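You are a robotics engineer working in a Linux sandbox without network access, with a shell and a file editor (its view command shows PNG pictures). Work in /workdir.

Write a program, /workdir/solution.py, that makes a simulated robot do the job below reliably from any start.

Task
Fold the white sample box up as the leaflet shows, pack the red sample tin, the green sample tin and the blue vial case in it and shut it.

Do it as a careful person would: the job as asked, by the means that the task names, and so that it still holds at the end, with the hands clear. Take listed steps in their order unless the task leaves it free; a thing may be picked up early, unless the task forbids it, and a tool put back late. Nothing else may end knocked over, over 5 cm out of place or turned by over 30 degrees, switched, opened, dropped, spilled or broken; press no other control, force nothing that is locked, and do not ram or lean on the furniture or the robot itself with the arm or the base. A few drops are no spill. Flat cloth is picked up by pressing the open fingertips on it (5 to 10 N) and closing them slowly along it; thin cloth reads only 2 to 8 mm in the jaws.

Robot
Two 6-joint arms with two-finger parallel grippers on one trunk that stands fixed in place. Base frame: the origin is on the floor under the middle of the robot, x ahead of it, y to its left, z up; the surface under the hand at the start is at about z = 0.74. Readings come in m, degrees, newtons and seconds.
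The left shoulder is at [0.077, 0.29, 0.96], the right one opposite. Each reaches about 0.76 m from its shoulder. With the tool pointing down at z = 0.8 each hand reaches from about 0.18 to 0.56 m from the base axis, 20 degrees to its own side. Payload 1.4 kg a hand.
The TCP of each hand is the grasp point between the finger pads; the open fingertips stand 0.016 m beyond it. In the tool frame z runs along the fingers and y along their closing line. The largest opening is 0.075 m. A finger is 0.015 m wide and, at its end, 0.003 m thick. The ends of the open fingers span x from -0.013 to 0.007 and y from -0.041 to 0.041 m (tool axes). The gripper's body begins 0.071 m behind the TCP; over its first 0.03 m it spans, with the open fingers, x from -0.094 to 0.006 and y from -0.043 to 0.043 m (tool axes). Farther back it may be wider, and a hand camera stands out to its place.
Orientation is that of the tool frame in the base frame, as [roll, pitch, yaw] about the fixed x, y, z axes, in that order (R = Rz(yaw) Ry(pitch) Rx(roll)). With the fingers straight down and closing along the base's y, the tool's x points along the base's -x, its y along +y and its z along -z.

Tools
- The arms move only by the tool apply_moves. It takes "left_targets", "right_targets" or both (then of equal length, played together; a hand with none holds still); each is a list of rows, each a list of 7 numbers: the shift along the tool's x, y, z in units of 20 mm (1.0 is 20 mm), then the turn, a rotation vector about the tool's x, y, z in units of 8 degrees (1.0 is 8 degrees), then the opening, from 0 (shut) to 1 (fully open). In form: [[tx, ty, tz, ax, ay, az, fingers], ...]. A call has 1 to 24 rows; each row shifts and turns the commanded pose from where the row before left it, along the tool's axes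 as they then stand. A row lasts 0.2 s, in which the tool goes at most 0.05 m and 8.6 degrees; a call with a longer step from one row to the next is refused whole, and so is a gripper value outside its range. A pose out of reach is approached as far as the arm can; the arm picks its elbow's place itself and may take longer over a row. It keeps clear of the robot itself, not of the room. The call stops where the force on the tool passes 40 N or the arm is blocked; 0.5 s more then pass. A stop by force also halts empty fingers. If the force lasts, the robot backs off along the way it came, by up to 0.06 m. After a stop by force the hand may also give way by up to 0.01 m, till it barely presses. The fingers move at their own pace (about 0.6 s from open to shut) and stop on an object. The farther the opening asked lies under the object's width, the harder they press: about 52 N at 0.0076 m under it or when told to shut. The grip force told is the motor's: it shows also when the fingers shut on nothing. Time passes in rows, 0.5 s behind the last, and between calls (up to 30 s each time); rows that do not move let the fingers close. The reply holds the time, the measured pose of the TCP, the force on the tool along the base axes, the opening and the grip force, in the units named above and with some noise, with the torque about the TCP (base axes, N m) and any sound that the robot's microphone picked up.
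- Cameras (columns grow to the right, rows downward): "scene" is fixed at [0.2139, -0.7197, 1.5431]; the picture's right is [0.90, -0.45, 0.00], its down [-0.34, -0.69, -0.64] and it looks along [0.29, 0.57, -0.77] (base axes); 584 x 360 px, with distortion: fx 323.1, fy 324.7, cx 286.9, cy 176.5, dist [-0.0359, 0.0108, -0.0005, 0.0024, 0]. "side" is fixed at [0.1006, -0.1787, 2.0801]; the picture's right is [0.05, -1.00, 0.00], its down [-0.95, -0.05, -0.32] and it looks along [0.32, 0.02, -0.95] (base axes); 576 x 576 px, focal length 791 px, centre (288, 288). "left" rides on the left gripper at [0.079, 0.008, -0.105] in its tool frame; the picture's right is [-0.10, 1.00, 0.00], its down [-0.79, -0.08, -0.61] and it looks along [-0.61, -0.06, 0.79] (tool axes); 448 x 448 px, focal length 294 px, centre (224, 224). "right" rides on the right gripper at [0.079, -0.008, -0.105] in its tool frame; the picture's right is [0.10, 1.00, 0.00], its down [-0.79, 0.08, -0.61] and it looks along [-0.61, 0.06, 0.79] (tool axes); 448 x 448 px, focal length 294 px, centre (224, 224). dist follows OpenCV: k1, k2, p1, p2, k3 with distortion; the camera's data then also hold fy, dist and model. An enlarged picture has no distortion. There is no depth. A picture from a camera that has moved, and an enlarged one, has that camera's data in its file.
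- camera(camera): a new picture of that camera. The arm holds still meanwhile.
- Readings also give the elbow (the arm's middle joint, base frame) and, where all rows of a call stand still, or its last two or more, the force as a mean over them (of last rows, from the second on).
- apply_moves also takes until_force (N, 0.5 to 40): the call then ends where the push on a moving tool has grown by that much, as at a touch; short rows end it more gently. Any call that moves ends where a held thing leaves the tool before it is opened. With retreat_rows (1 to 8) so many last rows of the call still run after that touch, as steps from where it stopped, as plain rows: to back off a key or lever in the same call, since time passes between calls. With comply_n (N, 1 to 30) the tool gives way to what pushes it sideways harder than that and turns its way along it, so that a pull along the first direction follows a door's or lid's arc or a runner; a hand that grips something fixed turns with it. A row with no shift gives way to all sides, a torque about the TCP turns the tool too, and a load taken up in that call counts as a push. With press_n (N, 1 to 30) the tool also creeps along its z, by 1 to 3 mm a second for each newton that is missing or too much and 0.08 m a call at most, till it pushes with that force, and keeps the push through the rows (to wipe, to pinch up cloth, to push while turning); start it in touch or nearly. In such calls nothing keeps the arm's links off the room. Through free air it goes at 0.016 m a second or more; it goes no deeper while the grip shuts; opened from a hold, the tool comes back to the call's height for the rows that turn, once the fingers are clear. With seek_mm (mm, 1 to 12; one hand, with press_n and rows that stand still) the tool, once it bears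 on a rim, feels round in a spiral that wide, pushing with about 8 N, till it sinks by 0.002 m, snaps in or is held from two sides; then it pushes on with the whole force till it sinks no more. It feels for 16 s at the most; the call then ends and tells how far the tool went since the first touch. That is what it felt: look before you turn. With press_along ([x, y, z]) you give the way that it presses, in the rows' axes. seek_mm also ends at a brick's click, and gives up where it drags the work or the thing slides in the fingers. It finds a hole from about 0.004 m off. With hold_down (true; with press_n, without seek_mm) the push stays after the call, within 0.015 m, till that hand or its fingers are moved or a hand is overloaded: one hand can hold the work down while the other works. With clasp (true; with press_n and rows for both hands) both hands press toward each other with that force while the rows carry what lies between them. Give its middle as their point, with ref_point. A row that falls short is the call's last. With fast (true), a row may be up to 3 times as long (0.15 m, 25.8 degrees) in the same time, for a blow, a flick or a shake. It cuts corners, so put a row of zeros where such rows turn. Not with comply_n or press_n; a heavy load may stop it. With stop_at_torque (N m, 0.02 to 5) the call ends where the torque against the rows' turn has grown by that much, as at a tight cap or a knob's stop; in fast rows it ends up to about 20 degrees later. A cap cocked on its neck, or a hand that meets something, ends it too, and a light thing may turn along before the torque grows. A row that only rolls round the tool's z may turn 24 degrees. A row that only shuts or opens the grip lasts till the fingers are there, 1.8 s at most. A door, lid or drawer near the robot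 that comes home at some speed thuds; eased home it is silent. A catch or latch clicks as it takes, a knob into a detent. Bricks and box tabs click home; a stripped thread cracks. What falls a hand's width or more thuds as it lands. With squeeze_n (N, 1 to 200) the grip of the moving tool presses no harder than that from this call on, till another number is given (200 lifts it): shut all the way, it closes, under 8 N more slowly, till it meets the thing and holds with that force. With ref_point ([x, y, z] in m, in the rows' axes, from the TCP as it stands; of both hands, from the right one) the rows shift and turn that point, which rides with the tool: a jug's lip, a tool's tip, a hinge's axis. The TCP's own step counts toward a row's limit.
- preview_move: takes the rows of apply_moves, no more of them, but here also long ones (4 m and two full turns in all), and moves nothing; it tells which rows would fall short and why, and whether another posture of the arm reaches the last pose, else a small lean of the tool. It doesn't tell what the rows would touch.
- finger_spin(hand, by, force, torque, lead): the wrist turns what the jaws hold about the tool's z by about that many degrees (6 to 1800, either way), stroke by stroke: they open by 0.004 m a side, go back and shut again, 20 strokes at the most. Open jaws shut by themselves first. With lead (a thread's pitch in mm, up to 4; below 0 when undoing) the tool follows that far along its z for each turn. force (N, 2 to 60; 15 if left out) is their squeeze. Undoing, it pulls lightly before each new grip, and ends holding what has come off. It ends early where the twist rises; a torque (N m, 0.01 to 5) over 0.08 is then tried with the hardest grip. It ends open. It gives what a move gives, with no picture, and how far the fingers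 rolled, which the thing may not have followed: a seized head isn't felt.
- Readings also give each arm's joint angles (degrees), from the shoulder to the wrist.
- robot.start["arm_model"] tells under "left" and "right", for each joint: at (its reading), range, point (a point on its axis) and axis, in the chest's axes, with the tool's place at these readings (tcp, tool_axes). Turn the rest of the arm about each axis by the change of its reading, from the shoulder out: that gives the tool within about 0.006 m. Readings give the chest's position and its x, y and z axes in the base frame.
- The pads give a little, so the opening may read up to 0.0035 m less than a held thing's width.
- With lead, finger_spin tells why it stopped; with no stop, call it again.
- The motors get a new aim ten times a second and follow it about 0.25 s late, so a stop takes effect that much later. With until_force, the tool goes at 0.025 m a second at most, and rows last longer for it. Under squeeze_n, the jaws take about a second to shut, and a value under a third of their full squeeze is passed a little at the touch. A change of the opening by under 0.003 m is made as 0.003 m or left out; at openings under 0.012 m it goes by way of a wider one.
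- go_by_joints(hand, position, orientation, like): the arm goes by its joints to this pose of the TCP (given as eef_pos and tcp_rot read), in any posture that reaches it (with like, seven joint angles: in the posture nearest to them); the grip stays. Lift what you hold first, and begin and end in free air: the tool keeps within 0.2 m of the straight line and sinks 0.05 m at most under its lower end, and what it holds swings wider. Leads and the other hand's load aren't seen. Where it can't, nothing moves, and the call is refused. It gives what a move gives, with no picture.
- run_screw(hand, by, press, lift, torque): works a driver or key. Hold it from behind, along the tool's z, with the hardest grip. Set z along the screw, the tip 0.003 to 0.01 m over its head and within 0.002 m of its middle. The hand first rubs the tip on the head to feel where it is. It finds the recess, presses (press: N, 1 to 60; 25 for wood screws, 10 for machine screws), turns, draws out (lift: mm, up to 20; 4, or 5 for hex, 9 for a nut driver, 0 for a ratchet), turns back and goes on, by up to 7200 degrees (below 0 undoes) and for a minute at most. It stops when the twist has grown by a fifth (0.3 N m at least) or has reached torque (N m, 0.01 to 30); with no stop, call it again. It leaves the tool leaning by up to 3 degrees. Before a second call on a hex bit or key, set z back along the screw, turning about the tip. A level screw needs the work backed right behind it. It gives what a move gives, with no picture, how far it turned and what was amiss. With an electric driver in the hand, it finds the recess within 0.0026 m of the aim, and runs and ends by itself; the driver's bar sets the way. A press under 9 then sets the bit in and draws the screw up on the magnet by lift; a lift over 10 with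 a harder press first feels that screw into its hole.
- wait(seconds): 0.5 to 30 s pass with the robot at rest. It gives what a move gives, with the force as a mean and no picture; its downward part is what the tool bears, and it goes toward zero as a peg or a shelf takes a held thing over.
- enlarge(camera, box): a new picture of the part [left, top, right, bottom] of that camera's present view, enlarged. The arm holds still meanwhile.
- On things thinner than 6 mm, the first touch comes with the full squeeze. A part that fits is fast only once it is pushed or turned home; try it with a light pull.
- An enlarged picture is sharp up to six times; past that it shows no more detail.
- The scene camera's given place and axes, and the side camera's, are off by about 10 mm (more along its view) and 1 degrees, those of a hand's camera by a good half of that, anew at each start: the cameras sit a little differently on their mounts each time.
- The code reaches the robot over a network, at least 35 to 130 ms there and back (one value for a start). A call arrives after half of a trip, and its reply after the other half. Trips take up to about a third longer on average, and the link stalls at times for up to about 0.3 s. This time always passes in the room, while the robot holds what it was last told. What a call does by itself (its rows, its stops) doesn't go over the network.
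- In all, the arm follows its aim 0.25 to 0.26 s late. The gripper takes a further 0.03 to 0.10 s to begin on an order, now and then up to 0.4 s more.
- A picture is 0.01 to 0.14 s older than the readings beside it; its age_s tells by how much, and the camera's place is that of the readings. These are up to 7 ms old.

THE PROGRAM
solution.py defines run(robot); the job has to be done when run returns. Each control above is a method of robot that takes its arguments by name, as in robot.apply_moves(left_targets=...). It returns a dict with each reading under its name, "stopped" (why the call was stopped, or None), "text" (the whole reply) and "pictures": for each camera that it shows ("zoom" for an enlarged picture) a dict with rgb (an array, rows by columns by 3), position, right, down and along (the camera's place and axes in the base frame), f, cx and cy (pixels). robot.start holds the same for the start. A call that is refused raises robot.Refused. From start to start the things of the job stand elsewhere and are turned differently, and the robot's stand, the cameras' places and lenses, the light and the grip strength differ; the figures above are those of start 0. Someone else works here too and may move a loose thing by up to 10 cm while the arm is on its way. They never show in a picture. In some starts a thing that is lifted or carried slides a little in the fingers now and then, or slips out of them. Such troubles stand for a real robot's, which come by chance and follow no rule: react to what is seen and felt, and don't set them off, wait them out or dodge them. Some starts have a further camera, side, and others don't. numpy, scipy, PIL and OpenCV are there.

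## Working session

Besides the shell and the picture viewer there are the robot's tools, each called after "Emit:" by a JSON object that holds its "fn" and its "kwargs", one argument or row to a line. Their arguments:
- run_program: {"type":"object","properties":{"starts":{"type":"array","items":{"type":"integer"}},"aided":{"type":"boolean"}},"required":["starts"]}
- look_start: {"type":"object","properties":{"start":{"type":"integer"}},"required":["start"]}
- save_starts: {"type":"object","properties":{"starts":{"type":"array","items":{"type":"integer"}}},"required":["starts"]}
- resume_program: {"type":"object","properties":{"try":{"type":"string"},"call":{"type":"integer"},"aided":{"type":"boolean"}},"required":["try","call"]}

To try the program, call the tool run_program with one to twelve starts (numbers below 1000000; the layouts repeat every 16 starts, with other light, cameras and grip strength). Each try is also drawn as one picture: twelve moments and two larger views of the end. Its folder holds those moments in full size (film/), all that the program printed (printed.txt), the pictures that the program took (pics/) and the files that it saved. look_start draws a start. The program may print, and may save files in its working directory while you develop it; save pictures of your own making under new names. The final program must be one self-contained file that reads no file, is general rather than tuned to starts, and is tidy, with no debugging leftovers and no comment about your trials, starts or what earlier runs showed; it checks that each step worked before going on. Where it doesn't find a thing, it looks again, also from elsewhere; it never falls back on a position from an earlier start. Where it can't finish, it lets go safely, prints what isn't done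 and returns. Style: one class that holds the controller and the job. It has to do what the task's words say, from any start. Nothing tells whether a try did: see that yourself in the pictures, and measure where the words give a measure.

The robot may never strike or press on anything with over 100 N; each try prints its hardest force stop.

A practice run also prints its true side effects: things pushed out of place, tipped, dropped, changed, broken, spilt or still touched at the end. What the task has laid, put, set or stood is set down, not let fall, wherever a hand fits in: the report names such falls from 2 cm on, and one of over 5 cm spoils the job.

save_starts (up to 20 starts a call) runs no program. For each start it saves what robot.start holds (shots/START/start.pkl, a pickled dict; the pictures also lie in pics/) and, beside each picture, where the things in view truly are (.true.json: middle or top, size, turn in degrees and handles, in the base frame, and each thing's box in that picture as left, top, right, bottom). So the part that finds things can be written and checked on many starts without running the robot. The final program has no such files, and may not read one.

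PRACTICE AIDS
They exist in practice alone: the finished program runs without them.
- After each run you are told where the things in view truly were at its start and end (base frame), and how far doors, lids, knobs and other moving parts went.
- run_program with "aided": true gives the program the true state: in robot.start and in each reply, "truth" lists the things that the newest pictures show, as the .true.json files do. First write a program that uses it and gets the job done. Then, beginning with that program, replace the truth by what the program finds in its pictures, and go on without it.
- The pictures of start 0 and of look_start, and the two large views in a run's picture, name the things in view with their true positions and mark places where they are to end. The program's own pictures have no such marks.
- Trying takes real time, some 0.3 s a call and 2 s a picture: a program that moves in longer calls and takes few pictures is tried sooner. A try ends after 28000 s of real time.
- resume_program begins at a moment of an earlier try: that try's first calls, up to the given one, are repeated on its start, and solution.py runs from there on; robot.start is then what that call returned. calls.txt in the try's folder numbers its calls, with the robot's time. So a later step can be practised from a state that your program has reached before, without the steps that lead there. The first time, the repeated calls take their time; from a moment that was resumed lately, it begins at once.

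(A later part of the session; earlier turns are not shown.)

Emit:
{"fn": "run_program", "kwargs": {
  "starts": [200,205,206,207,208,212,213,214],
  "aided": true
}}

```text
start 200: the program ran to its end; ended at 845 s after 409 calls; force stops 1, the hardest at 40 N; side effects: none; picture: runs/094_start200/film.png
truly, at the start (base frame, m): white sample box middle [0.507, -0.041, 0.741], turned -151.0 degrees; red sample tin middle [0.384, 0.182, 0.75], turned 111.0 degrees; white sample box inside top [0.508, -0.043, 0.743], turned -151.0 degrees; green sample tin middle [0.413, 0.282, 0.75], turned 154.0 degrees; blue vial case middle [0.551, 0.266, 0.75], turned -39.0 degrees; white sample box right front ear middle [0.358, -0.002, 0.741], turned to -0.0 degrees (shut 90.0, open 0.0); white sample box right side middle [0.41, -0.096, 0.741], turned to 0.0 degrees (shut 90.0, open 0.0); white sample box front wall middle [0.455, 0.051, 0.741], turned to -0.0 degrees (shut 90.0, open 0.0); white sample box wall top middle [0.441, 0.076, 0.741], turned to -0.0 degrees (shut 90.0, open 0.0); white sample box inner wall middle [0.428, 0.099, 0.741], turned to 0.0 degrees (shut 90.0, open 0.0); white sample box right back ear middle [0.462, -0.188, 0.741], turned to 0.0 degrees (shut 90.0, open 0.0); white sample box back wall middle [0.559, -0.134, 0.741], turned to -0.0 degrees (shut 90.0, open 0.0); white sample box left front ear middle [0.551, 0.107, 0.741], turned to -0.0 degrees (shut 90.0, open 0.0); white sample box right lid wing middle [0.522, -0.274, 0.741], turned to 0.0 degrees (shut 90.0, open 0.0); white sample box left side middle [0.604, 0.013, 0.741], turned to 0.0 degrees (shut 90.0, open 0.0); white sample box lid middle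 [0.608, -0.222, 0.741], turned to 0.0 degrees (shut 90.0, open 0.0)
truly, at the end (base frame, m): white sample box middle [0.406, 0.004, 0.741], turned -178.0 degrees; red sample tin middle [0.373, 0.035, 0.753], turned 23.0 degrees; green sample tin middle [0.379, -0.023, 0.753], turned 76.0 degrees; blue vial case middle [0.439, 0.019, 0.753], turned -88.0 degrees; white sample box wall top middle [0.403, 0.082, 0.791], turned to 89.1 degrees (shut 90.0, open 0.0); white sample box lid flap middle [0.404, 0.074, 0.774], turned to 88.0 degrees (shut 90.0, open 0.0); white sample box front wall middle [0.403, 0.086, 0.766], turned to 89.4 degrees (shut 90.0, open 0.0); white sample box inner wall middle [0.403, 0.078, 0.766], turned to 90.0 degrees (shut 90.0, open 0.0); white sample box right front ear middle [0.346, 0.081, 0.766], turned to 89.6 degrees (shut 90.0, open 0.0); white sample box left front ear middle [0.46, 0.084, 0.766], turned to 89.6 degrees (shut 90.0, open 0.0); white sample box lid middle [0.406, -0.003, 0.792], turned to 91.4 degrees (shut 90.0, open 0.0); white sample box right lid wing middle [0.325, -0.002, 0.773], turned to 95.3 degrees (shut 90.0, open 0.0); white sample box left lid wing middle [0.486, 0.002, 0.773], turned to 95.7 degrees (shut 90.0, open 0.0); white sample box right side middle [0.319, 0.001, 0.766], turned to 90.2 degrees (shut 90.0, open 0.0); white sample box left side middle [0.492, 0.006, 0.766], turned to 90.3 degrees (shut 90.0, open 0.0); white sample box back wall middle [0.408, -0.079, 0.766], turned to 87.4 degrees (shut 90.0, open 0.0)
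truly, parts that move: white sample box right front ear turns from 90 (shut) to 0 (open) degrees: -0 at the start, -74.3 to 153.1 on the way, 89.6 at the end; white sample box right side turns from 90 (shut) to 0 (open) degrees: 0 at the start, 0 to 159.7 on the way, 90.2 at the end; white sample box front wall turns from 90 (shut) to 0 (open) degrees: -0 at the start, -0.8 to 90.7 on the way, 89.4 at the end; white sample box wall top turns from 90 (shut) to 0 (open) degrees: -0 at the start, -0.5 to 90.2 on the way, 89.1 at the end; white sample box inner wall turns from 90 (shut) to 0 (open) degrees: 0 at the start, 0 to 138.2 on the way, 90 at the end; white sample box right back ear turns from 90 (shut) to 0 (open) degrees: 0 at the start, -74.3 to 159.5 on the way, 89.8 at the end; white sample box back wall turns from 90 (shut) to 0 (open) degrees: -0 at the start, -1.3 to 90.6 on the way, 87.4 at the end; white sample box left front ear turns from 90 (shut) to 0 (open) degrees: -0 at the start, -75 to 154.2 on the way, 89.6 at the end
  89 draw the box within reach MISHAP a move was cut short (stopped in row 5 (right hand): the force on the tool passed its limit at 40 N (the readings are from after the stop); the
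  95 again: draw the box within reach
DONE t=837 back=87 fw=96 flap=88 lid=91 nw=95 | d [-6.3 10.2 -3.  2. ] t0

start 205: the program ran to its end; ended at 842 s after 411 calls; force stops 1, the hardest at 40 N; side effects: none; picture: runs/094_start205/film.png
truly, at the start (base frame, m): white sample box middle [0.433, -0.218, 0.741], turned 150.0 degrees; red sample tin middle [0.355, 0.218, 0.75], turned 8.0 degrees; white sample box inside top [0.432, -0.22, 0.743], turned 150.0 degrees; green sample tin middle [0.409, 0.101, 0.75], turned -138.0 degrees; blue vial case middle [0.497, 0.069, 0.75], turned -94.0 degrees; white sample box right side middle [0.337, -0.162, 0.741], turned to 0.0 degrees (shut 90.0, open 0.0); white sample box right back ear middle [0.284, -0.254, 0.741], turned to 0.0 degrees (shut 90.0, open 0.0); white sample box right front ear middle [0.391, -0.069, 0.741], turned to -0.0 degrees (shut 90.0, open 0.0); white sample box back wall middle [0.38, -0.31, 0.741], turned to -0.0 degrees (shut 90.0, open 0.0); white sample box front wall middle [0.487, -0.126, 0.741], turned to -0.0 degrees (shut 90.0, open 0.0); white sample box right lid wing middle [0.24, -0.349, 0.741], turned to 0.0 degrees (shut 90.0, open 0.0); white sample box wall top middle [0.501, -0.102, 0.741], turned to -0.0 degrees (shut 90.0, open 0.0); white sample box inner wall middle [0.514, -0.078, 0.741], turned to 0.0 degrees (shut 90.0, open 0.0); white sample box lid middle [0.329, -0.397, 0.741], turned to 0.0 degrees (shut 90.0, open 0.0); white sample box left side middle [0.529, -0.274, 0.741], turned to 0.0 degrees (shut 90.0, open 0.0); white sample box left back ear middle [0.476, -0.365, 0.741], turned to 0.0 degrees (shut 90.0, open 0.0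)
truly, at the end (base frame, m): white sample box middle [0.389, -0.006, 0.741], turned 180.0 degrees; red sample tin middle [0.359, 0.023, 0.753], turned -85.0 degrees; green sample tin middle [0.36, -0.033, 0.753], turned 143.0 degrees; blue vial case middle [0.422, 0.004, 0.753], turned 90.0 degrees; white sample box wall top middle [0.389, 0.072, 0.791], turned to 87.9 degrees (shut 90.0, open 0.0); white sample box lid flap middle [0.389, 0.064, 0.774], turned to 88.0 degrees (shut 90.0, open 0.0); white sample box front wall middle [0.389, 0.076, 0.766], turned to 89.4 degrees (shut 90.0, open 0.0); white sample box inner wall middle [0.389, 0.068, 0.767], turned to 91.3 degrees (shut 90.0, open 0.0); white sample box left front ear middle [0.446, 0.072, 0.766], turned to 89.6 degrees (shut 90.0, open 0.0); white sample box lid middle [0.389, -0.013, 0.792], turned to 91.4 degrees (shut 90.0, open 0.0); white sample box left lid wing middle [0.47, -0.01, 0.773], turned to 94.2 degrees (shut 90.0, open 0.0); white sample box right lid wing middle [0.308, -0.01, 0.773], turned to 94.5 degrees (shut 90.0, open 0.0); white sample box left side middle [0.476, -0.006, 0.766], turned to 89.9 degrees (shut 90.0, open 0.0); white sample box right side middle [0.302, -0.006, 0.766], turned to 89.2 degrees (shut 90.0, open 0.0); white sample box back wall middle [0.389, -0.089, 0.766], turned to 87.4 degrees (shut 90.0, open 0.0); white sample box right back ear middle [0.33, -0.085, 0.766], turned to 89.4 degrees (shut 90.0, open 0.0)
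truly, parts that move: white sample box right side turns from 90 (shut) to 0 (open) degrees: 0 at the start, 0 to 159.6 on the way, 89.2 at the end; white sample box right back ear turns from 90 (shut) to 0 (open) degrees: 0 at the start, -74 to 160 on the way, 89.4 at the end; white sample box right front ear turns from 90 (shut) to 0 (open) degrees: -0 at the start, -74.1 to 153.3 on the way, 89.6 at the end; white sample box back wall turns from 90 (shut) to 0 (open) degrees: -0 at the start, -1.2 to 90.5 on the way, 87.4 at the end; white sample box front wall turns from 90 (shut) to 0 (open) degrees: -0 at the start, -1.2 to 90.7 on the way, 89.4 at the end; white sample box right lid wing turns from 90 (shut) to 0 (open) degrees: 0 at the start, 0 to 163.8 on the way, 94.5 at the end; white sample box wall top turns from 90 (shut) to 0 (open) degrees: -0 at the start, -0.6 to 88.7 on the way, 87.9 at the end; white sample box inner wall turns from 90 (shut) to 0 (open) degrees: 0 at the start, 0 to 137.7 on the way, 91.3 at the end
  47 draw the blank near MISHAP a move was cut short (stopped in row 6 (right hand): the force on the tool passed its limit at 40 N (the readings are from after the stop); the
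  53 again: draw the blank near
DONE t=833 back=87 fw=94 flap=88 inner=91 lid=91 nw=94 top=88 | d [ 0.6 -2. -2.5 0.3] t0

start 206: the program ran to its end; ended at 892 s after 433 calls; force stops 1, the hardest at 40 N; side effects: none; picture: runs/094_start206/film.png
truly, at the start (base frame, m): white sample box middle [0.449, -0.041, 0.741], turned 159.0 degrees; red sample tin middle [0.385, 0.234, 0.75], turned 1.0 degrees; white sample box inside top [0.448, -0.042, 0.743], turned 159.0 degrees; green sample tin middle [0.458, 0.22, 0.75], turned 84.0 degrees; blue vial case middle [0.55, 0.235, 0.75], turned -29.0 degrees; white sample box right back ear middle [0.307, -0.1, 0.741], turned to 0.0 degrees (shut 90.0, open 0.0); white sample box right side middle [0.345, -0.001, 0.741], turned to 0.0 degrees (shut 90.0, open 0.0); white sample box back wall middle [0.411, -0.14, 0.741], turned to -0.0 degrees (shut 90.0, open 0.0); white sample box right lid wing middle [0.279, -0.201, 0.741], turned to 0.0 degrees (shut 90.0, open 0.0); white sample box right front ear middle [0.383, 0.099, 0.741], turned to -0.0 degrees (shut 90.0, open 0.0); white sample box lid middle [0.374, -0.234, 0.741], turned to 0.0 degrees (shut 90.0, open 0.0); white sample box front wall middle [0.487, 0.059, 0.741], turned to -0.0 degrees (shut 90.0, open 0.0); white sample box left back ear middle [0.514, -0.179, 0.741], turned to 0.0 degrees (shut 90.0, open 0.0); white sample box inner wall middle [0.506, 0.11, 0.741], turned to 0.0 degrees (shut 90.0, open 0.0); white sample box wall top middle [0.497, 0.085, 0.741], turned to -0.0 degrees (shut 90.0, open 0.0); white sample box left side middle [0.552, -0.08, 0.741], turned to 0.0 degrees (shut 90.0, open 0.0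)
truly, at the end (base frame, m): white sample box middle [0.387, -0.01, 0.741], turned 179.0 degrees; red sample tin middle [0.356, 0.021, 0.753], turned -89.0 degrees; green sample tin middle [0.357, -0.038, 0.753], turned 10.0 degrees; blue vial case middle [0.422, 0.002, 0.753], turned -90.0 degrees; white sample box wall top middle [0.389, 0.068, 0.791], turned to 89.1 degrees (shut 90.0, open 0.0); white sample box lid flap middle [0.389, 0.06, 0.771], turned to 87.0 degrees (shut 90.0, open 0.0); white sample box front wall middle [0.389, 0.071, 0.766], turned to 89.4 degrees (shut 90.0, open 0.0); white sample box inner wall middle [0.389, 0.064, 0.766], turned to 90.3 degrees (shut 90.0, open 0.0); white sample box right front ear middle [0.332, 0.069, 0.766], turned to 89.6 degrees (shut 90.0, open 0.0); white sample box left front ear middle [0.446, 0.067, 0.766], turned to 89.6 degrees (shut 90.0, open 0.0); white sample box lid middle [0.387, -0.018, 0.791], turned to 92.4 degrees (shut 90.0, open 0.0); white sample box right lid wing middle [0.307, -0.013, 0.772], turned to 94.8 degrees (shut 90.0, open 0.0); white sample box left lid wing middle [0.467, -0.016, 0.772], turned to 98.1 degrees (shut 90.0, open 0.0); white sample box right side middle [0.301, -0.009, 0.766], turned to 90.3 degrees (shut 90.0, open 0.0); white sample box left side middle [0.474, -0.012, 0.766], turned to 89.9 degrees (shut 90.0, open 0.0); white sample box back wall middle [0.386, -0.093, 0.766], turned to 87.4 degrees (shut 90.0, open 0.0)
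truly, parts that move: white sample box right back ear turns from 90 (shut) to 0 (open) degrees: 0 at the start, -72.9 to 160.8 on the way, 89.5 at the end; white sample box right side turns from 90 (shut) to 0 (open) degrees: 0 at the start, 0 to 159.2 on the way, 90.3 at the end; white sample box back wall turns from 90 (shut) to 0 (open) degrees: -0 at the start, -1.1 to 90.6 on the way, 87.4 at the end; white sample box right lid wing turns from 90 (shut) to 0 (open) degrees: 0 at the start, 0 to 163.6 on the way, 94.8 at the end; white sample box right front ear turns from 90 (shut) to 0 (open) degrees: -0 at the start, -72.9 to 153.2 on the way, 89.6 at the end; white sample box lid turns from 90 (shut) to 0 (open) degrees: 0 at the start, -0.2 to 92.4 on the way, 92.4 at the end; white sample box front wall turns from 90 (shut) to 0 (open) degrees: -0 at the start, -0.6 to 90.7 on the way, 89.4 at the end; white sample box left back ear turns from 90 (shut) to 0 (open) degrees: 0 at the start, -77.1 to 158.2 on the way, 89.5 at the end
  29 draw the blank near MISHAP a move was cut short (stopped in row 9 (right hand): the force on the tool passed its limit at 40 N (the readings are from after the stop); the
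  35 again: draw the blank near
  301 again: fold the far wing
  353 again: pack the red sample tin
DONE t=883 back=87 fw=98 flap=87 lid=92 nw=95 | d [-2.5 -3.5 -1.9 -0.9] t0

start 207: the program ran to its end; ended at 764 s after 370 calls; force stops 0; side effects: none; picture: runs/094_start207/film.png
truly, at the start (base frame, m): white sample box middle [0.353, -0.045, 0.741], turned -172.0 degrees; red sample tin middle [0.588, 0.24, 0.75], turned 145.0 degrees; white sample box inside top [0.353, -0.047, 0.743], turned -172.0 degrees; green sample tin middle [0.267, 0.242, 0.75], turned -108.0 degrees; blue vial case middle [0.358, 0.295, 0.75], turned -3.0 degrees; white sample box right side middle [0.243, -0.061, 0.741], turned to 0.0 degrees (shut 90.0, open 0.0); white sample box right front ear middle [0.228, 0.045, 0.741], turned to -0.0 degrees (shut 90.0, open 0.0); white sample box right back ear middle [0.258, -0.166, 0.741], turned to 0.0 degrees (shut 90.0, open 0.0); white sample box front wall middle [0.338, 0.06, 0.741], turned to -0.0 degrees (shut 90.0, open 0.0); white sample box back wall middle [0.368, -0.15, 0.741], turned to -0.0 degrees (shut 90.0, open 0.0); white sample box wall top middle [0.334, 0.088, 0.741], turned to -0.0 degrees (shut 90.0, open 0.0); white sample box inner wall middle [0.33, 0.115, 0.741], turned to 0.0 degrees (shut 90.0, open 0.0); white sample box left side middle [0.463, -0.029, 0.741], turned to 0.0 degrees (shut 90.0, open 0.0); white sample box right lid wing middle [0.283, -0.268, 0.741], turned to 0.0 degrees (shut 90.0, open 0.0); white sample box left front ear middle [0.447, 0.077, 0.741], turned to -0.0 degrees (shut 90.0, open 0.0); white sample box left back ear middle [0.478, -0.134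, 0.741], turned to 0.0 degrees (shut 90.0, open 0.0)
truly, at the end (base frame, m): white sample box middle [0.396, -0.004, 0.741], turned 180.0 degrees; red sample tin middle [0.365, 0.028, 0.753], turned 55.0 degrees; white sample box inside top [0.396, -0.006, 0.743], turned 180.0 degrees; green sample tin middle [0.364, -0.031, 0.753], turned 173.0 degrees; blue vial case middle [0.427, 0.009, 0.753], turned -89.0 degrees; white sample box wall top middle [0.396, 0.075, 0.791], turned to 88.4 degrees (shut 90.0, open 0.0); white sample box lid flap middle [0.396, 0.066, 0.771], turned to 87.1 degrees (shut 90.0, open 0.0); white sample box front wall middle [0.396, 0.078, 0.766], turned to 89.4 degrees (shut 90.0, open 0.0); white sample box inner wall middle [0.396, 0.071, 0.767], turned to 90.9 degrees (shut 90.0, open 0.0); white sample box left front ear middle [0.454, 0.074, 0.766], turned to 89.6 degrees (shut 90.0, open 0.0); white sample box lid middle [0.396, -0.011, 0.791], turned to 92.4 degrees (shut 90.0, open 0.0); white sample box right lid wing middle [0.316, -0.008, 0.772], turned to 94.5 degrees (shut 90.0, open 0.0); white sample box left lid wing middle [0.476, -0.008, 0.772], turned to 95.4 degrees (shut 90.0, open 0.0); white sample box right side middle [0.31, -0.004, 0.766], turned to 90.0 degrees (shut 90.0, open 0.0); white sample box left side middle [0.483, -0.004, 0.766], turned to 90.1 degrees (shut 90.0, open 0.0); white sample box back wall middle [0.396, -0.087, 0.766], turned to 87.4 degrees (shut 90.0, open 0.0)
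truly, parts that move: white sample box right side turns from 90 (shut) to 0 (open) degrees: 0 at the start, 0 to 159.5 on the way, 90 at the end; white sample box right front ear turns from 90 (shut) to 0 (open) degrees: -0 at the start, -73.8 to 154.8 on the way, 89.6 at the end; white sample box right back ear turns from 90 (shut) to 0 (open) degrees: 0 at the start, -73.8 to 159.6 on the way, 89.5 at the end; white sample box front wall turns from 90 (shut) to 0 (open) degrees: -0 at the start, -0.2 to 90.7 on the way, 89.4 at the end; white sample box back wall turns from 90 (shut) to 0 (open) degrees: -0 at the start, -1.2 to 90.6 on the way, 87.4 at the end; white sample box wall top turns from 90 (shut) to 0 (open) degrees: -0 at the start, -0.6 to 89.8 on the way, 88.4 at the end; white sample box inner wall turns from 90 (shut) to 0 (open) degrees: 0 at the start, 0 to 138 on the way, 90.9 at the end; white sample box left side turns from 90 (shut) to 0 (open) degrees: 0 at the start, 0 to 160.5 on the way, 90.1 at the end
DONE t=755 back=87 fw=95 flap=87 lid=92 nw=94 | d [ 6.5 5.5 -2.  1.3] t0

start 208: the program ran to its end; ended at 933 s after 448 calls; force stops 1, the hardest at 40 N; side effects: none; picture: runs/094_start208/film.png
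truly, at the start (base frame, m): white sample box middle [0.515, -0.199, 0.741], turned 166.0 degrees; red sample tin middle [0.554, 0.121, 0.75], turned 42.0 degrees; white sample box inside top [0.515, -0.201, 0.743], turned 166.0 degrees; green sample tin middle [0.47, 0.084, 0.75], turned 9.0 degrees; blue vial case middle [0.654, 0.147, 0.75], turned -45.0 degrees; white sample box right side middle [0.407, -0.172, 0.741], turned to 0.0 degrees (shut 90.0, open 0.0); white sample box right back ear middle [0.382, -0.274, 0.741], turned to 0.0 degrees (shut 90.0, open 0.0); white sample box right front ear middle [0.434, -0.068, 0.741], turned to -0.0 degrees (shut 90.0, open 0.0); white sample box back wall middle [0.489, -0.302, 0.741], turned to -0.0 degrees (shut 90.0, open 0.0); white sample box right lid wing middle [0.366, -0.378, 0.741], turned to 0.0 degrees (shut 90.0, open 0.0); white sample box front wall middle [0.541, -0.096, 0.741], turned to -0.0 degrees (shut 90.0, open 0.0); white sample box wall top middle [0.548, -0.069, 0.741], turned to -0.0 degrees (shut 90.0, open 0.0); white sample box inner wall middle [0.555, -0.042, 0.741], turned to 0.0 degrees (shut 90.0, open 0.0); white sample box lid middle [0.464, -0.4, 0.741], turned to 0.0 degrees (shut 90.0, open 0.0); white sample box left side middle [0.623, -0.226, 0.741], turned to 0.0 degrees (shut 90.0, open 0.0); white sample box left back ear middle [0.597, -0.329, 0.741], turned to 0.0 degrees (shut 90.0, open 0.0)
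truly, at the end (base frame, m): white sample box middle [0.406, -0.014, 0.741], turned 179.0 degrees; red sample tin middle [0.374, 0.012, 0.753], turned -48.0 degrees; green sample tin middle [0.375, -0.039, 0.753], turned -72.0 degrees; blue vial case middle [0.438, 0.001, 0.753], turned -90.0 degrees; white sample box wall top middle [0.407, 0.065, 0.791], turned to 88.9 degrees (shut 90.0, open 0.0); white sample box lid flap middle [0.407, 0.056, 0.771], turned to 87.2 degrees (shut 90.0, open 0.0); white sample box front wall middle [0.407, 0.068, 0.766], turned to 89.4 degrees (shut 90.0, open 0.0); white sample box inner wall middle [0.407, 0.061, 0.766], turned to 90.3 degrees (shut 90.0, open 0.0); white sample box left front ear middle [0.464, 0.063, 0.766], turned to 89.6 degrees (shut 90.0, open 0.0); white sample box lid middle [0.406, -0.021, 0.791], turned to 92.4 degrees (shut 90.0, open 0.0); white sample box right lid wing middle [0.326, -0.017, 0.772], turned to 95.8 degrees (shut 90.0, open 0.0); white sample box left lid wing middle [0.485, -0.019, 0.772], turned to 98.4 degrees (shut 90.0, open 0.0); white sample box right side middle [0.319, -0.013, 0.766], turned to 90.3 degrees (shut 90.0, open 0.0); white sample box left side middle [0.492, -0.016, 0.766], turned to 90.0 degrees (shut 90.0, open 0.0); white sample box back wall middle [0.404, -0.097, 0.766], turned to 87.5 degrees (shut 90.0, open 0.0); white sample box right back ear middle [0.346, -0.091, 0.766], turned to 89.5 degrees (shut 90.0, open 0.0)
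truly, parts that move: white sample box right side turns from 90 (shut) to 0 (open) degrees: 0 at the start, 0 to 159.9 on the way, 90.3 at the end; white sample box right back ear turns from 90 (shut) to 0 (open) degrees: 0 at the start, -75.1 to 159.5 on the way, 89.5 at the end; white sample box right front ear turns from 90 (shut) to 0 (open) degrees: -0 at the start, -75.1 to 154.1 on the way, 89.6 at the end; white sample box back wall turns from 90 (shut) to 0 (open) degrees: -0 at the start, -1.2 to 90.5 on the way, 87.5 at the end; white sample box right lid wing turns from 90 (shut) to 0 (open) degrees: 0 at the start, 0 to 165.2 on the way, 95.8 at the end; white sample box front wall turns from 90 (shut) to 0 (open) degrees: -0 at the start, -0.6 to 90.7 on the way, 89.4 at the end; white sample box wall top turns from 90 (shut) to 0 (open) degrees: -0 at the start, -0.6 to 89.6 on the way, 88.9 at the end; white sample box inner wall turns from 90 (shut) to 0 (open) degrees: 0 at the start, -0.1 to 137.9 on the way, 90.3 at the end
  38 draw the blank near MISHAP a move was cut short (stopped in row 8 (right hand): the force on the tool passed its limit at 40 N (the readings are from after the stop); the
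  44 again: draw the blank near
  321 again: fold the far wing
DONE t=924 back=88 fw=98 flap=87 lid=92 nw=96 | d [-0.5 0.7 -2. -0.4] t0

start 212: the program ran to its end; ended at 1018 s after 486 calls; force stops 1, the hardest at 40 N; side effects: none; picture: runs/094_start212/film.png
truly, at the start (base frame, m): white sample box middle [0.446, -0.243, 0.741], turned -157.0 degrees; red sample tin middle [0.398, 0.11, 0.75], turned -48.0 degrees; white sample box inside top [0.446, -0.244, 0.743], turned -157.0 degrees; green sample tin middle [0.448, 0.02, 0.75], turned 75.0 degrees; blue vial case middle [0.649, 0.095, 0.75], turned 64.0 degrees; white sample box right front ear middle [0.301, -0.187, 0.741], turned to -0.0 degrees (shut 90.0, open 0.0); white sample box front wall middle [0.404, -0.145, 0.741], turned to -0.0 degrees (shut 90.0, open 0.0); white sample box right side middle [0.343, -0.286, 0.741], turned to 0.0 degrees (shut 90.0, open 0.0); white sample box wall top middle [0.393, -0.119, 0.741], turned to -0.0 degrees (shut 90.0, open 0.0); white sample box inner wall middle [0.382, -0.094, 0.741], turned to 0.0 degrees (shut 90.0, open 0.0); white sample box right back ear middle [0.385, -0.383, 0.741], turned to 0.0 degrees (shut 90.0, open 0.0); white sample box left front ear middle [0.506, -0.1, 0.741], turned to -0.0 degrees (shut 90.0, open 0.0); white sample box back wall middle [0.487, -0.34, 0.741], turned to -0.0 degrees (shut 90.0, open 0.0); white sample box left side middle [0.548, -0.199, 0.741], turned to 0.0 degrees (shut 90.0, open 0.0); white sample box left back ear middle [0.589, -0.296, 0.741], turned to 0.0 degrees (shut 90.0, open 0.0); white sample box right lid wing middle [0.435, -0.476, 0.741], turned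 to 0.0 degrees (shut 90.0, open 0.0)
truly, at the end (base frame, m): white sample box middle [0.385, -0.012, 0.741], turned -179.0 degrees; red sample tin middle [0.352, 0.019, 0.753], turned -133.0 degrees; white sample box inside top [0.385, -0.014, 0.743], turned -179.0 degrees; green sample tin middle [0.357, -0.036, 0.753], turned 0.0 degrees; blue vial case middle [0.419, 0.0, 0.753], turned -90.0 degrees; white sample box wall top middle [0.384, 0.066, 0.791], turned to 90.0 degrees (shut 90.0, open 0.0); white sample box lid flap middle [0.384, 0.058, 0.771], turned to 86.9 degrees (shut 90.0, open 0.0); white sample box front wall middle [0.384, 0.07, 0.766], turned to 89.4 degrees (shut 90.0, open 0.0); white sample box inner wall middle [0.384, 0.063, 0.766], turned to 89.3 degrees (shut 90.0, open 0.0); white sample box left front ear middle [0.442, 0.067, 0.766], turned to 89.6 degrees (shut 90.0, open 0.0); white sample box right front ear middle [0.327, 0.065, 0.766], turned to 89.6 degrees (shut 90.0, open 0.0); white sample box lid middle [0.385, -0.019, 0.791], turned to 92.5 degrees (shut 90.0, open 0.0); white sample box left lid wing middle [0.466, -0.015, 0.772], turned to 95.5 degrees (shut 90.0, open 0.0); white sample box right lid wing middle [0.305, -0.017, 0.772], turned to 95.2 degrees (shut 90.0, open 0.0); white sample box left side middle [0.472, -0.011, 0.766], turned to 89.3 degrees (shut 90.0, open 0.0); white sample box right side middle [0.298, -0.013, 0.766], turned to 89.2 degrees (shut 90.0, open 0.0)
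truly, parts that move: white sample box right front ear turns from 90 (shut) to 0 (open) degrees: -0 at the start, -74 to 154.3 on the way, 89.6 at the end; white sample box front wall turns from 90 (shut) to 0 (open) degrees: -0 at the start, -1 to 90.7 on the way, 89.4 at the end; white sample box right side turns from 90 (shut) to 0 (open) degrees: 0 at the start, 0 to 159.6 on the way, 89.2 at the end; white sample box wall top turns from 90 (shut) to 0 (open) degrees: -0 at the start, -0.8 to 90.6 on the way, 90 at the end; white sample box inner wall turns from 90 (shut) to 0 (open) degrees: 0 at the start, -0.1 to 125.4 on the way, 89.3 at the end; white sample box right back ear turns from 90 (shut) to 0 (open) degrees: 0 at the start, -74 to 160.4 on the way, 89.4 at the end; white sample box left front ear turns from 90 (shut) to 0 (open) degrees: -0 at the start, -75.9 to 140.3 on the way, 89.6 at the end; white sample box back wall turns from 90 (shut) to 0 (open) degrees: -0 at the start, -1.3 to 90.6 on the way, 87.4 at the end
  29 move the green sample tin out of the way MISHAP a move was cut short (stopped in row 6 (left hand): the held thing left the tool; the commanded pose is now the measured one)
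  46 again: move the green sample tin out of the way
  79 raise the near side MISHAP a move was cut short (right hand out of reach, approached as far as the arm can: row 16 (row 16: the arm would meet the robot's body; short by 
  85 again: raise the near side
  407 pack the red sample tin MISHAP a move was cut short (stopped in row 2 (left hand): the force on the tool passed its limit at 40 N (the readings are from after the stop); the 
  413 again: pack the red sample tin
DONE t=1010 fw=96 flap=87 lid=92 nw=95 | d [-0.1 -0.7 -1.3 0.2] t0

start 213: the program ran to its end; ended at 891 s after 434 calls; force stops 2, the hardest at 40 N; side effects: none; picture: runs/094_start213/film.png
truly, at the start (base frame, m): white sample box middle [0.492, -0.259, 0.741], turned -179.0 degrees; red sample tin middle [0.477, -0.009, 0.75], turned 140.0 degrees; white sample box inside top [0.493, -0.261, 0.743], turned -179.0 degrees; green sample tin middle [0.501, 0.12, 0.75], turned 150.0 degrees; blue vial case middle [0.597, 0.014, 0.75], turned -170.0 degrees; white sample box right front ear middle [0.38, -0.153, 0.741], turned to -0.0 degrees (shut 90.0, open 0.0); white sample box right side middle [0.381, -0.261, 0.741], turned to 0.0 degrees (shut 90.0, open 0.0); white sample box inner wall middle [0.491, -0.098, 0.741], turned to 0.0 degrees (shut 90.0, open 0.0); white sample box front wall middle [0.491, -0.153, 0.741], turned to -0.0 degrees (shut 90.0, open 0.0); white sample box right back ear middle [0.383, -0.366, 0.741], turned to 0.0 degrees (shut 90.0, open 0.0); white sample box wall top middle [0.491, -0.125, 0.741], turned to -0.0 degrees (shut 90.0, open 0.0); white sample box back wall middle [0.494, -0.366, 0.741], turned to -0.0 degrees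 (shut 90.0, open 0.0); white sample box right lid wing middle [0.394, -0.471, 0.741], turned to 0.0 degrees (shut 90.0, open 0.0); white sample box left front ear middle [0.602, -0.151, 0.741], turned to -0.0 degrees (shut 90.0, open 0.0); white sample box left side middle [0.604, -0.258, 0.741], turned to 0.0 degrees (shut 90.0, open 0.0); white sample box lid middle [0.495, -0.467, 0.741], turned to 0.0 degrees (shut 90.0, open 0.0)
truly, at the end (base frame, m): white sample box middle [0.39, -0.003, 0.741], turned -179.0 degrees; red sample tin middle [0.356, 0.027, 0.753], turned -9.0 degrees; white sample box inside top [0.39, -0.005, 0.743], turned -179.0 degrees; green sample tin middle [0.36, -0.03, 0.753], turned 57.0 degrees; blue vial case middle [0.423, 0.011, 0.753], turned 93.0 degrees; white sample box wall top middle [0.388, 0.076, 0.791], turned to 88.3 degrees (shut 90.0, open 0.0); white sample box lid flap middle [0.388, 0.067, 0.773], turned to 87.8 degrees (shut 90.0, open 0.0); white sample box front wall middle [0.388, 0.079, 0.766], turned to 89.4 degrees (shut 90.0, open 0.0); white sample box inner wall middle [0.388, 0.072, 0.767], turned to 90.9 degrees (shut 90.0, open 0.0); white sample box left front ear middle [0.445, 0.077, 0.766], turned to 89.6 degrees (shut 90.0, open 0.0); white sample box lid middle [0.39, -0.01, 0.792], turned to 91.7 degrees (shut 90.0, open 0.0); white sample box left lid wing middle [0.471, -0.005, 0.773], turned to 93.3 degrees (shut 90.0, open 0.0); white sample box right lid wing middle [0.31, -0.008, 0.773], turned to 94.9 degrees (shut 90.0, open 0.0); white sample box left side middle [0.476, -0.001, 0.766], turned to 90.3 degrees (shut 90.0, open 0.0); white sample box right side middle [0.303, -0.005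, 0.766], turned to 89.6 degrees (shut 90.0, open 0.0); white sample box back wall middle [0.392, -0.086, 0.766], turned to 87.4 degrees (shut 90.0, open 0.0)
truly, parts that move: white sample box right front ear turns from 90 (shut) to 0 (open) degrees: -0 at the start, -74.1 to 153 on the way, 89.6 at the end; white sample box right side turns from 90 (shut) to 0 (open) degrees: 0 at the start, 0 to 159.6 on the way, 89.6 at the end; white sample box inner wall turns from 90 (shut) to 0 (open) degrees: 0 at the start, 0 to 134 on the way, 90.9 at the end; white sample box front wall turns from 90 (shut) to 0 (open) degrees: -0 at the start, -0.6 to 90.7 on the way, 89.4 at the end; white sample box right back ear turns from 90 (shut) to 0 (open) degrees: 0 at the start, -74.1 to 160.5 on the way, 89.5 at the end; white sample box wall top turns from 90 (shut) to 0 (open) degrees: -0 at the start, -0.6 to 89.6 on the way, 88.3 at the end; white sample box back wall turns from 90 (shut) to 0 (open) degrees: -0 at the start, -1.3 to 90.6 on the way, 87.4 at the end; white sample box right lid wing turns from 90 (shut) to 0 (open) degrees: 0 at the start, 0 to 164 on the way, 94.9 at the end
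  108 break the crease of the near side MISHAP a move was cut short (stopped in row 3 (right hand): the force on the tool passed its limit at 40 N (the readings are from after the stop); the
  114 again: break the crease of the near side
  129 break the crease of the near wing MISHAP a move was cut short (stopped in row 4 (right hand): the force on the tool passed its limit at 40 N (the readings are from after the stop); the
  135 again: break the crease of the near wing
DONE t=882 back=87 fw=93 flap=88 lid=92 nw=95 | d [-5.2 4.6 -2.1 1. ] t0

start 214: the program ran to its end; ended at 848 s after 396 calls; force stops 0; side effects: none; picture: runs/094_start214/film.png
truly, at the start (base frame, m): white sample box middle [0.353, -0.139, 0.741], turned -156.0 degrees; red sample tin middle [0.654, 0.135, 0.75], turned -54.0 degrees; white sample box inside top [0.354, -0.141, 0.743], turned -156.0 degrees; green sample tin middle [0.516, 0.075, 0.75], turned -105.0 degrees; blue vial case middle [0.432, 0.291, 0.75], turned -61.0 degrees; white sample box front wall middle [0.31, -0.042, 0.741], turned to -0.0 degrees (shut 90.0, open 0.0); white sample box wall top middle [0.299, -0.016, 0.741], turned to -0.0 degrees (shut 90.0, open 0.0); white sample box right side middle [0.251, -0.184, 0.741], turned to 0.0 degrees (shut 90.0, open 0.0); white sample box right front ear middle [0.208, -0.086, 0.741], turned to -0.0 degrees (shut 90.0, open 0.0); white sample box inner wall middle [0.288, 0.009, 0.741], turned to 0.0 degrees (shut 90.0, open 0.0); white sample box left side middle [0.455, -0.095, 0.741], turned to 0.0 degrees (shut 90.0, open 0.0); white sample box left front ear middle [0.411, 0.004, 0.741], turned to -0.0 degrees (shut 90.0, open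 0.0); white sample box back wall middle [0.396, -0.237, 0.741], turned to -0.0 degrees (shut 90.0, open 0.0); white sample box right back ear middle [0.294, -0.281, 0.741], turned to 0.0 degrees (shut 90.0, open 0.0); white sample box left back ear middle [0.497, -0.191, 0.741], turned to 0.0 degrees (shut 90.0, open 0.0); white sample box lid middle [0.436, -0.329, 0.741], turned to 0.0 degrees (shut 90.0, open 0.0)
truly, at the end (base frame, m): white sample box middle [0.4, -0.004, 0.741], turned 180.0 degrees; red sample tin middle [0.369, 0.03, 0.753], turned -145.0 degrees; white sample box inside top [0.4, -0.006, 0.743], turned 180.0 degrees; green sample tin middle [0.373, -0.031, 0.753], turned 122.0 degrees; blue vial case middle [0.436, 0.012, 0.753], turned -89.0 degrees; white sample box wall top middle [0.4, 0.075, 0.791], turned to 88.2 degrees (shut 90.0, open 0.0); white sample box lid flap middle [0.4, 0.067, 0.771], turned to 89.1 degrees (shut 90.0, open 0.0); white sample box front wall middle [0.4, 0.078, 0.766], turned to 89.4 degrees (shut 90.0, open 0.0); white sample box inner wall middle [0.4, 0.071, 0.767], turned to 90.9 degrees (shut 90.0, open 0.0); white sample box left front ear middle [0.457, 0.074, 0.766], turned to 89.6 degrees (shut 90.0, open 0.0); white sample box right front ear middle [0.343, 0.074, 0.766], turned to 89.6 degrees (shut 90.0, open 0.0); white sample box lid middle [0.4, -0.01, 0.791], turned to 90.8 degrees (shut 90.0, open 0.0); white sample box left lid wing middle [0.48, -0.007, 0.772], turned to 96.5 degrees (shut 90.0, open 0.0); white sample box right lid wing middle [0.32, -0.007, 0.772], turned to 96.0 degrees (shut 90.0, open 0.0); white sample box right side middle [0.313, -0.004, 0.766], turned to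 89.9 degrees (shut 90.0, open 0.0); white sample box left side middle [0.487, -0.004, 0.766], turned to 89.1 degrees (shut 90.0, open 0.0)
truly, parts that move: white sample box front wall turns from 90 (shut) to 0 (open) degrees: -0 at the start, -0.4 to 90.6 on the way, 89.4 at the end; white sample box wall top turns from 90 (shut) to 0 (open) degrees: -0 at the start, -0.6 to 88.7 on the way, 88.2 at the end; white sample box right side turns from 90 (shut) to 0 (open) degrees: 0 at the start, 0 to 159.5 on the way, 89.9 at the end; white sample box right front ear turns from 90 (shut) to 0 (open) degrees: -0 at the start, -73.6 to 153.3 on the way, 89.6 at the end; white sample box inner wall turns from 90 (shut) to 0 (open) degrees: 0 at the start, 0 to 130.8 on the way, 90.9 at the end; white sample box left side turns from 90 (shut) to 0 (open) degrees: 0 at the start, 0 to 147.1 on the way, 89.1 at the end; white sample box left front ear turns from 90 (shut) to 0 (open) degrees: -0 at the start, -28.7 to 153.2 on the way, 89.6 at the end; white sample box back wall turns from 90 (shut) to 0 (open) degrees: -0 at the start, -1.3 to 90.6 on the way, 88.9 at the end
  40 raise the far side MISHAP a move was cut short (left hand out of reach, approached as far as the arm can: row 15 (row 15: the arm would meet the robot's body; short by 0
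  46 again: raise the far side
DONE t=839 back=89 fw=96 flap=89 lid=91 nw=96 | d [ 8.7 3.4 -3.  1.4] t0
```

```bash
cd /workdir; sed -n '/pack the red/,$p' runs/094_start212/dbg.txt | head -32 | cut -c1-260; echo; sed -n '/pack the red/,$p' runs/094_start206/dbg.txt | head -18 | cut -c1-260; echo; grep -B3 -A4 "force on the tool" runs/094_start20[0568]/dbg.txt | grep -v "MISHAP" | cut -c1-250
```

```text
== 397 t=839 pack the red sample tin back=43 fw=96 flap=67 lid=11 nw=96 | d [-3.5 -0.4 -1.4 -0.2] t0
399 items r [323.5 253.4  -1.1] y179 m0.2 T[320.  250.   -0.5 -44.    0. ]; g [395.5 254.6  -3. ] y179 m0.5 T[391.  252.   -0.5  78.    0. ];
401 picked l [-61.1 265.8   2.6] e [-1.7  0.5  1.6] r [ 0.2  0.  -0.2] F [-1.9  0.1  8.9] w 47.9 g 34 back=43 fbe=92 fw=96 flap=67 lid=11 nw=96 | d [-3.5 -0.4 -1.4 -0.2] t0
404 look l ok 118 - 67 dp [ 2.2  4.3 -1.6] dr [ 0.6 -0.1  0.1] 
404 items r [  2.9   1.1 -15.7] y2 m1.4 T[ 356.    18.    56.5 -133.     2. ];
406 set down l [-33.3  33.6  17.6] e [-3.3  0.6 13.6] r [0.3 0.4 0.6] F [-1.6 -0.1 13.4] w 47.7 g 33 back=42 flap=67 lid=11 nbe=93 | d [-2.5 -0.6 -1.5 -0.4] t0
   MSG 407 stopped in row 2 (left hand): the force on the tool passed its limit at 40 N (the readings are from after the stop); the commanded pose is now the measured one
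== 407 t=862 MISHAP a move was cut short (stopped in row 2 (left hand): the force on the tool passed its limit at 40 N (the readings are from after the stop); the commanded pose is now the measured one) back=42 flap=67 lid=11 nbe=93 | d [-2.5 -0.6 -1.5 -0.4] t
== 413 t=868 pack the red sample tin back=42 flap=67 lid=11 nbe=93 | d [-1.5 -0.6 -1.5 0.6] t0
415 items g [392.9 255.8  -3.3] y172 m0.4 T[391.  252.   -0.5  78.    0. ];
417 items r [354.4  25.6  -4.1] y1 m0.7 T[ 352.    20.     2.5 -132.     0. ]; g [392.2 257.5  -2.2] y179 m0.5 T[391.  252.   -0.5  78.    0. ]; b [665.6  99.1 -15.6] y64 m1.8 T[649.   95.   -0.5  64.    0. ];
419 items r [354.2  17.2  -1.8] y1 m0.3 T[ 352.    20.     2.5 -132.     0. ];
MARK 33 call 419 t=880
== 419 t=880 pack the green sample tin back=42 flap=67 lid=11 nbe=93 | d [-1.5 -0.6 -1.5 0.6] t0
421 items g [393.  257.1  -3.1] y5 m0.4 T[391.  252.   -0.5  78.    0. ];
423 picked l [ 10.5 270.3   2.6] e [-1.4  3.   1.6] r [0.2 0.3 0.7] F [-1.4  0.6  9.2] w 47.3 g 37 back=42 fbe=92 fw=96 flap=67 lid=11 nw=96 | d [-1.5 -0.6 -1.5 0.6] t0
426 look l ok 74 - 26 dp [-1.4  0.2 -0.3] dr [-0.1  0.1 -0.2] 
426 items g [ 2.5  0.6 -7. ] y2 m0.7 T[355.  -45.   69.5  -1.    1. ];
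428 set down l [-30.5 -24.9   7.7] e [-1.   1.7  3.7] r [0.3 0.2 0.3] F [-0.3  1.   7.3] w 47.3 g 37 back=39 fbe=92 flap=67 lid=11 nbe=85 | d [-2.5 -0. -0.4 0.4] t0
431 items r [353.   10.5   0. ] y1 m3.6 T[ 350.    18.     2.5 -132.     0. ]; g [357.8 -41.4  -3.6] y1 m0.5 T[356.  -37.    2.5   1.    0. ];
MARK 34 call 431 t=905
== 431 t=905 pack the blue vial case back=38 fbe=92 flap=67 lid=10 nbe=85 | d [-4.5 -2. -1.4 -0.6] t0
433 items b [649.9 107.2  -6.5] y64 m0.7 T[649.   95.   -0.5  64.    0. ];
434 on item l [265.2 111.6  21.9] e [0.3 0.8 0.7] r [ 0.5 -0.1  0.1] F [-3.7  0.   9.8] w 0.0 g 41 back=38 fbe=92 fw=96 flap=67 lid=10 nbe=85 nw=96 | d [-4.5 -2. -1.4 -0.6] t0
435 drawn l [ 91.  180.8  20.8] e [-2.9 -2.7 -0.2] r [-0.2  0.8  0.2] F [ 3.9 -1.6  6.3] w 0.0 g 41 back=38 fw=96 flap=67 lid=10 nw=96 | d [-4.5 -2. -1.4 -0.6] t0
439 items b [474.  170.2  -5.2] y64 m0.6 T[474.  161.   -0.5  64.    0. ];
441 picked l [ 91.9 178.5   2.9] e [ 1.4 -0.2  1.9] r [ 0.2 -0.3  0.4] F [-1.7  1.4  7.9] w 41.4 g 36 back=38 fw=96 flap=67 lid=10 nw=96 | d [-4.5 -2. -1.4 -0.6] t0
446 look l ok 64 - 27 dp [2.3 2.6 0.3] dr [ 0.1 -0.   0.4] 
446 items b [ 1.1  0.4 -9.5] y180 m0.9 T[421.   -2.   69.5 -88.    0. ];
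448 set down l [32.8  8.1  7.5] e [-1.2 -1.1  3.5] r [ 0.2  0.1 -0.2] F [ 1.9 -1.   9.7] w 41.4 g 36 back=38 fbe=92 flap=67 lid=10 | d [-2.3 0.4 -1.4 -0.1] t0
452 items r [351.5  17.7  -0.3] y6 m0.4 T[ 350.    18.     2.5 -132.     0. ]; g [354.4 -41.1  -5.8] y3 m1.1 T[356.  -37.    2.5   1.    0. ]; b [418.8  -3.5  -5.4] y91 m0.7 T[418.   -1.    2.5 -89.    0. ];
MARK 35 call 452 t=954

== 347 t=721 pack the red sample tin back=43 fw=99 flap=64 lid=12 nw=95 | d [-3.6 -3.1 -1.9 -0.2] t0
349 items r [382.5 236.7  -0.7] y0 m0.2 T[385.  234.   -0.5   1.    0. ]; g [313.7 252.6   0. ] y62 m3.6 T[309.  251.   -0.5  89.    0. ]; b [557.7 238.9  -7.4] y151 m0.8 T[550.  235.   -0.5 -29.    0. ];
351 picked l [ -6.4 246.3  -1.7] e [-0.2 -0.4 -2.7] r [ 0.4 -0.2  0.3] F [-0.5  1.3  6.2] w 0.0 g 1 back=43 fw=99 flap=64 lid=12 nbe=93 nw=95 | d [-3.6 -3.1 -1.9 -0.2] t0
== 353 t=735 pack the red sample tin back=43 fw=99 flap=64 lid=12 nbe=93 nw=95 | d [-3.6 -3.1 -1.9 -0.2] t0
355 items r [374.  168.3  -1.3] y1 m0.3 T[375.  165.   -0.5   1.    0. ]; g [314.4 252.8   0. ] y107 m3.9 T[309.  251.   -0.5  89.    0. ]; b [557.2 239.3  -7.1] y151 m0.9 T[550.  235.   -0.5 -29.    0. ];
357 items r [374.8 167.3  -0.1] y0 m0.3 T[375.  165.   -0.5   1.    0. ]; g [313.6 253.8   0. ] y2 m3.0 T[309.  251.   -0.5  89.    0. ]; b [542.5 223.1   0. ] y3 m5.2 T[550.  235.   -0.5 -29.    0. ];
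359 picked l [-15.7 173.8  -1.3] e [-1.6 -3.4 -2.3] r [ 0.1 -0.4 -0. ] F [-0.8 -0.2  6.1] w 47.9 g 39 fw=99 flap=64 lid=12 nw=95 | d [-3.6 -3.1 -1.9 -0.2] t0
362 look l ok 118 - 68 dp [ 0.7  3.8 -1.7] dr [ 0.5  0.1 -0.2] 
362 items r [ 2.4 -0.2 -1.2] y178 m0.4 T[355.   17.   72.5 -89.    1. ];
364 set down l [-31.7  30.8   3.5] e [-1.7 -1.6 -0.5] r [-0.2  0.3  0.5] F [-0.5  0.4  6.7] w 47.9 g 39 back=43 flap=64 lid=12 nbe=93 | d [-2.8 -3.2 -2. -0.4] t0
367 items r [357.2  20.9  -1.1] y2 m0.2 T[355.   18.    2.5 -88.    0. ];
MARK 33 call 367 t=760
== 367 t=760 pack the green sample tin back=43 flap=64 lid=12 nbe=93 | d [-2.8 -3.2 -2. -0.4] t0
369 items g [305.7 254.2  -3.6] y2 m0.4 T[309.  251.   -0.5  89.    0. ]; b [565.5 239.4 -15. ] y148 m2.5 T[550.  235.   -0.5 -29.    0. ];
371 picked l [-84.2 263.6  -2.1] e [-2.9 -0.9 -3.1] r [0.5 0.  0.2] F [0.7 0.7 4.7] w 47.9 g 40 back=43 fbe=91 fw=99 flap=64 lid=12 nw=95 | d [-2.8 -3.2 -2. -0.4] t0
374 look l ok 67 - 32 dp [-1.2  1.1 -0.9] dr [0.1 0.2 0. ] 
374 items g [ 4.2 -0.4 -3. ] y1 m0.4 T[353.  -47.   72.5  11.    1. ];
376 set down l [-31.7 -26.5   3.8] e [-1.8 -1.6 -0.2] r [-0.4  0.2 -0.1] F [-0.5 -0.5  6.2] w 47.9 g 40 back=43 fbe=91 flap=64 lid=11 nbe=88 | d [-3.3 -2.6 -2. -0.4] t0

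runs/094_start200/dbg.txt-MARK 11 call 85 t=168
runs/094_start200/dbg.txt-== 85 t=168 draw the box within reach nbe=-39 nfe=-39 nw=24 | d [-1.6 13.2 -0.4 1. ] t0
runs/094_start200/dbg.txt-87 look r ok 110 - 2 dp [-1.3 -1.4 -0.8] dr [-0.   0.2 -0. ] 
runs/094_start200/dbg.txt:   MSG 89 stopped in row 5 (right hand): the force on the tool passed its limit at 40 N (the readings are from after the stop); the commanded pose is now the measured one
runs/094_start200/dbg.txt-== 95 t=184 draw the box within reach nbe=-39 nfe=-39 | d [-12.9 11.4 -1.6  1.8] t0
runs/094_start200/dbg.txt-97 look r ok 126 - 0 dp [10.5  0.3  0.5] dr [ 0.1 -0.1 -0.1] 
runs/094_start200/dbg.txt-99 slid r [-27.2 -24.    0.4] e [-4.9 -3.3 -2.6] r [-0.4  0.6  0.1] F [ 8.   0.5 11.9] w 75.0 g 0 nbe=-39 nfe=-39 | d [-22.8  8.7 -1.6  1.7] t0
runs/094_start200/dbg.txt-102 look r ok 111 - 1 dp [ 2.4 -0.2  0.5] dr [ 0.  -0.2  0.1] 
--
runs/094_start205/dbg.txt-MARK 5 call 42 t=80
runs/094_start205/dbg.txt-== 42 t=80 draw the blank near  | d [-4.8 0.8 -0.5 -0.4] t0
runs/094_start205/dbg.txt-45 look r ok 191 - 0 dp [-0.6 -0.9 -0.4] dr [-0.2 -0.1  0.1] 
runs/094_start205/dbg.txt:   MSG 47 stopped in row 6 (right hand): the force on the tool passed its limit at 40 N (the readings are from after the stop); the commanded pose is now the measured one
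runs/094_start205/dbg.txt-== 53 t=96 draw the blank near  | d [-17.1 -1.9 -0.5 -0.4] t0
runs/094_start205/dbg.txt-55 look r ok 181 - 0 dp [ 8.1  7.  -0.3] dr [-0.  -0.1  0.1] 
runs/094_start205/dbg.txt-57 slid r [-42.3 -45.7  -1.2] e [-5.1 -5.  -4.2] r [-0.9  0.9  0.4] F [ 7.9  3.8 10.4] w 75.0 g 0  | d [-41.  -2.  -0.4 -0.4] t0
runs/094_start205/dbg.txt-60 look r ok 214 - 0 dp [2.  1.6 1.2] dr [ 0.1 -0.2  0.1] 
--
runs/094_start206/dbg.txt-MARK 5 call 24 t=39
runs/094_start206/dbg.txt-== 24 t=39 draw the blank near  | d [-3.8 0.4 -0.7 -0.7] t0
runs/094_start206/dbg.txt-27 look r ok 149 - 0 dp [-1.  -0.1 -1.6] dr [-0.  -0.   0.1] 
runs/094_start206/dbg.txt:   MSG 29 stopped in row 9 (right hand): the force on the tool passed its limit at 40 N (the readings are from after the stop); the commanded pose is now the measured one
runs/094_start206/dbg.txt-== 35 t=56 draw the blank near  | d [-57.3 -1.3 -0.5  0.1] t0
runs/094_start206/dbg.txt-37 look r ok 161 - 1 dp [50.  15.8 -0.3] dr [ 0.  -0.  -0.9] 
runs/094_start206/dbg.txt-39 look r ok 151 - 1 dp [-1.9  1.9 -0.1] dr [0.1 0.1 0.3] 
runs/094_start206/dbg.txt-41 slid r [ -2.7 -32.   -0.8] e [ 1.5 -3.9 -2.3] r [-0.4 -0.2  0.1] F [ 3.5  7.9 12.5] w 74.9 g 0  | d [-8.5 -4.3 -0.5 -0.8] t0
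--
runs/094_start208/dbg.txt-MARK 5 call 32 t=62
runs/094_start208/dbg.txt-== 32 t=62 draw the blank near  | d [ 0.6 2.4 -0.6 -0.9] t0
runs/094_start208/dbg.txt-36 look r ok 107 - 0 dp [-1.6  1.3 -1.8] dr [0.1 0.2 0. ] 
runs/094_start208/dbg.txt:   MSG 38 stopped in row 8 (right hand): the force on the tool passed its limit at 40 N (the readings are from after the stop); the commanded pose is now the measured one
runs/094_start208/dbg.txt-== 44 t=83 draw the blank near  | d [-39.9 -0.5 -0.5 -1. ] t0
runs/094_start208/dbg.txt-47 look r ok 141 - 0 dp [37.4 11.4 -0.6] dr [-0.  -0.1  0.4] 
runs/094_start208/dbg.txt-50 look r ok 112 - 2 dp [ 0.5 -1.6 -0.6] dr [-0.1 -0.1 -0.3] 
runs/094_start208/dbg.txt-52 slid r [-114.1  -49.1    0.1] e [-6.1 -4.4 -2.9] r [-0.4  1.1  0.4] F [ 7.5  1.2 11.2] w 74.9 g 0  | d [-81.7  1.1 -0.5  0.4] t0
```

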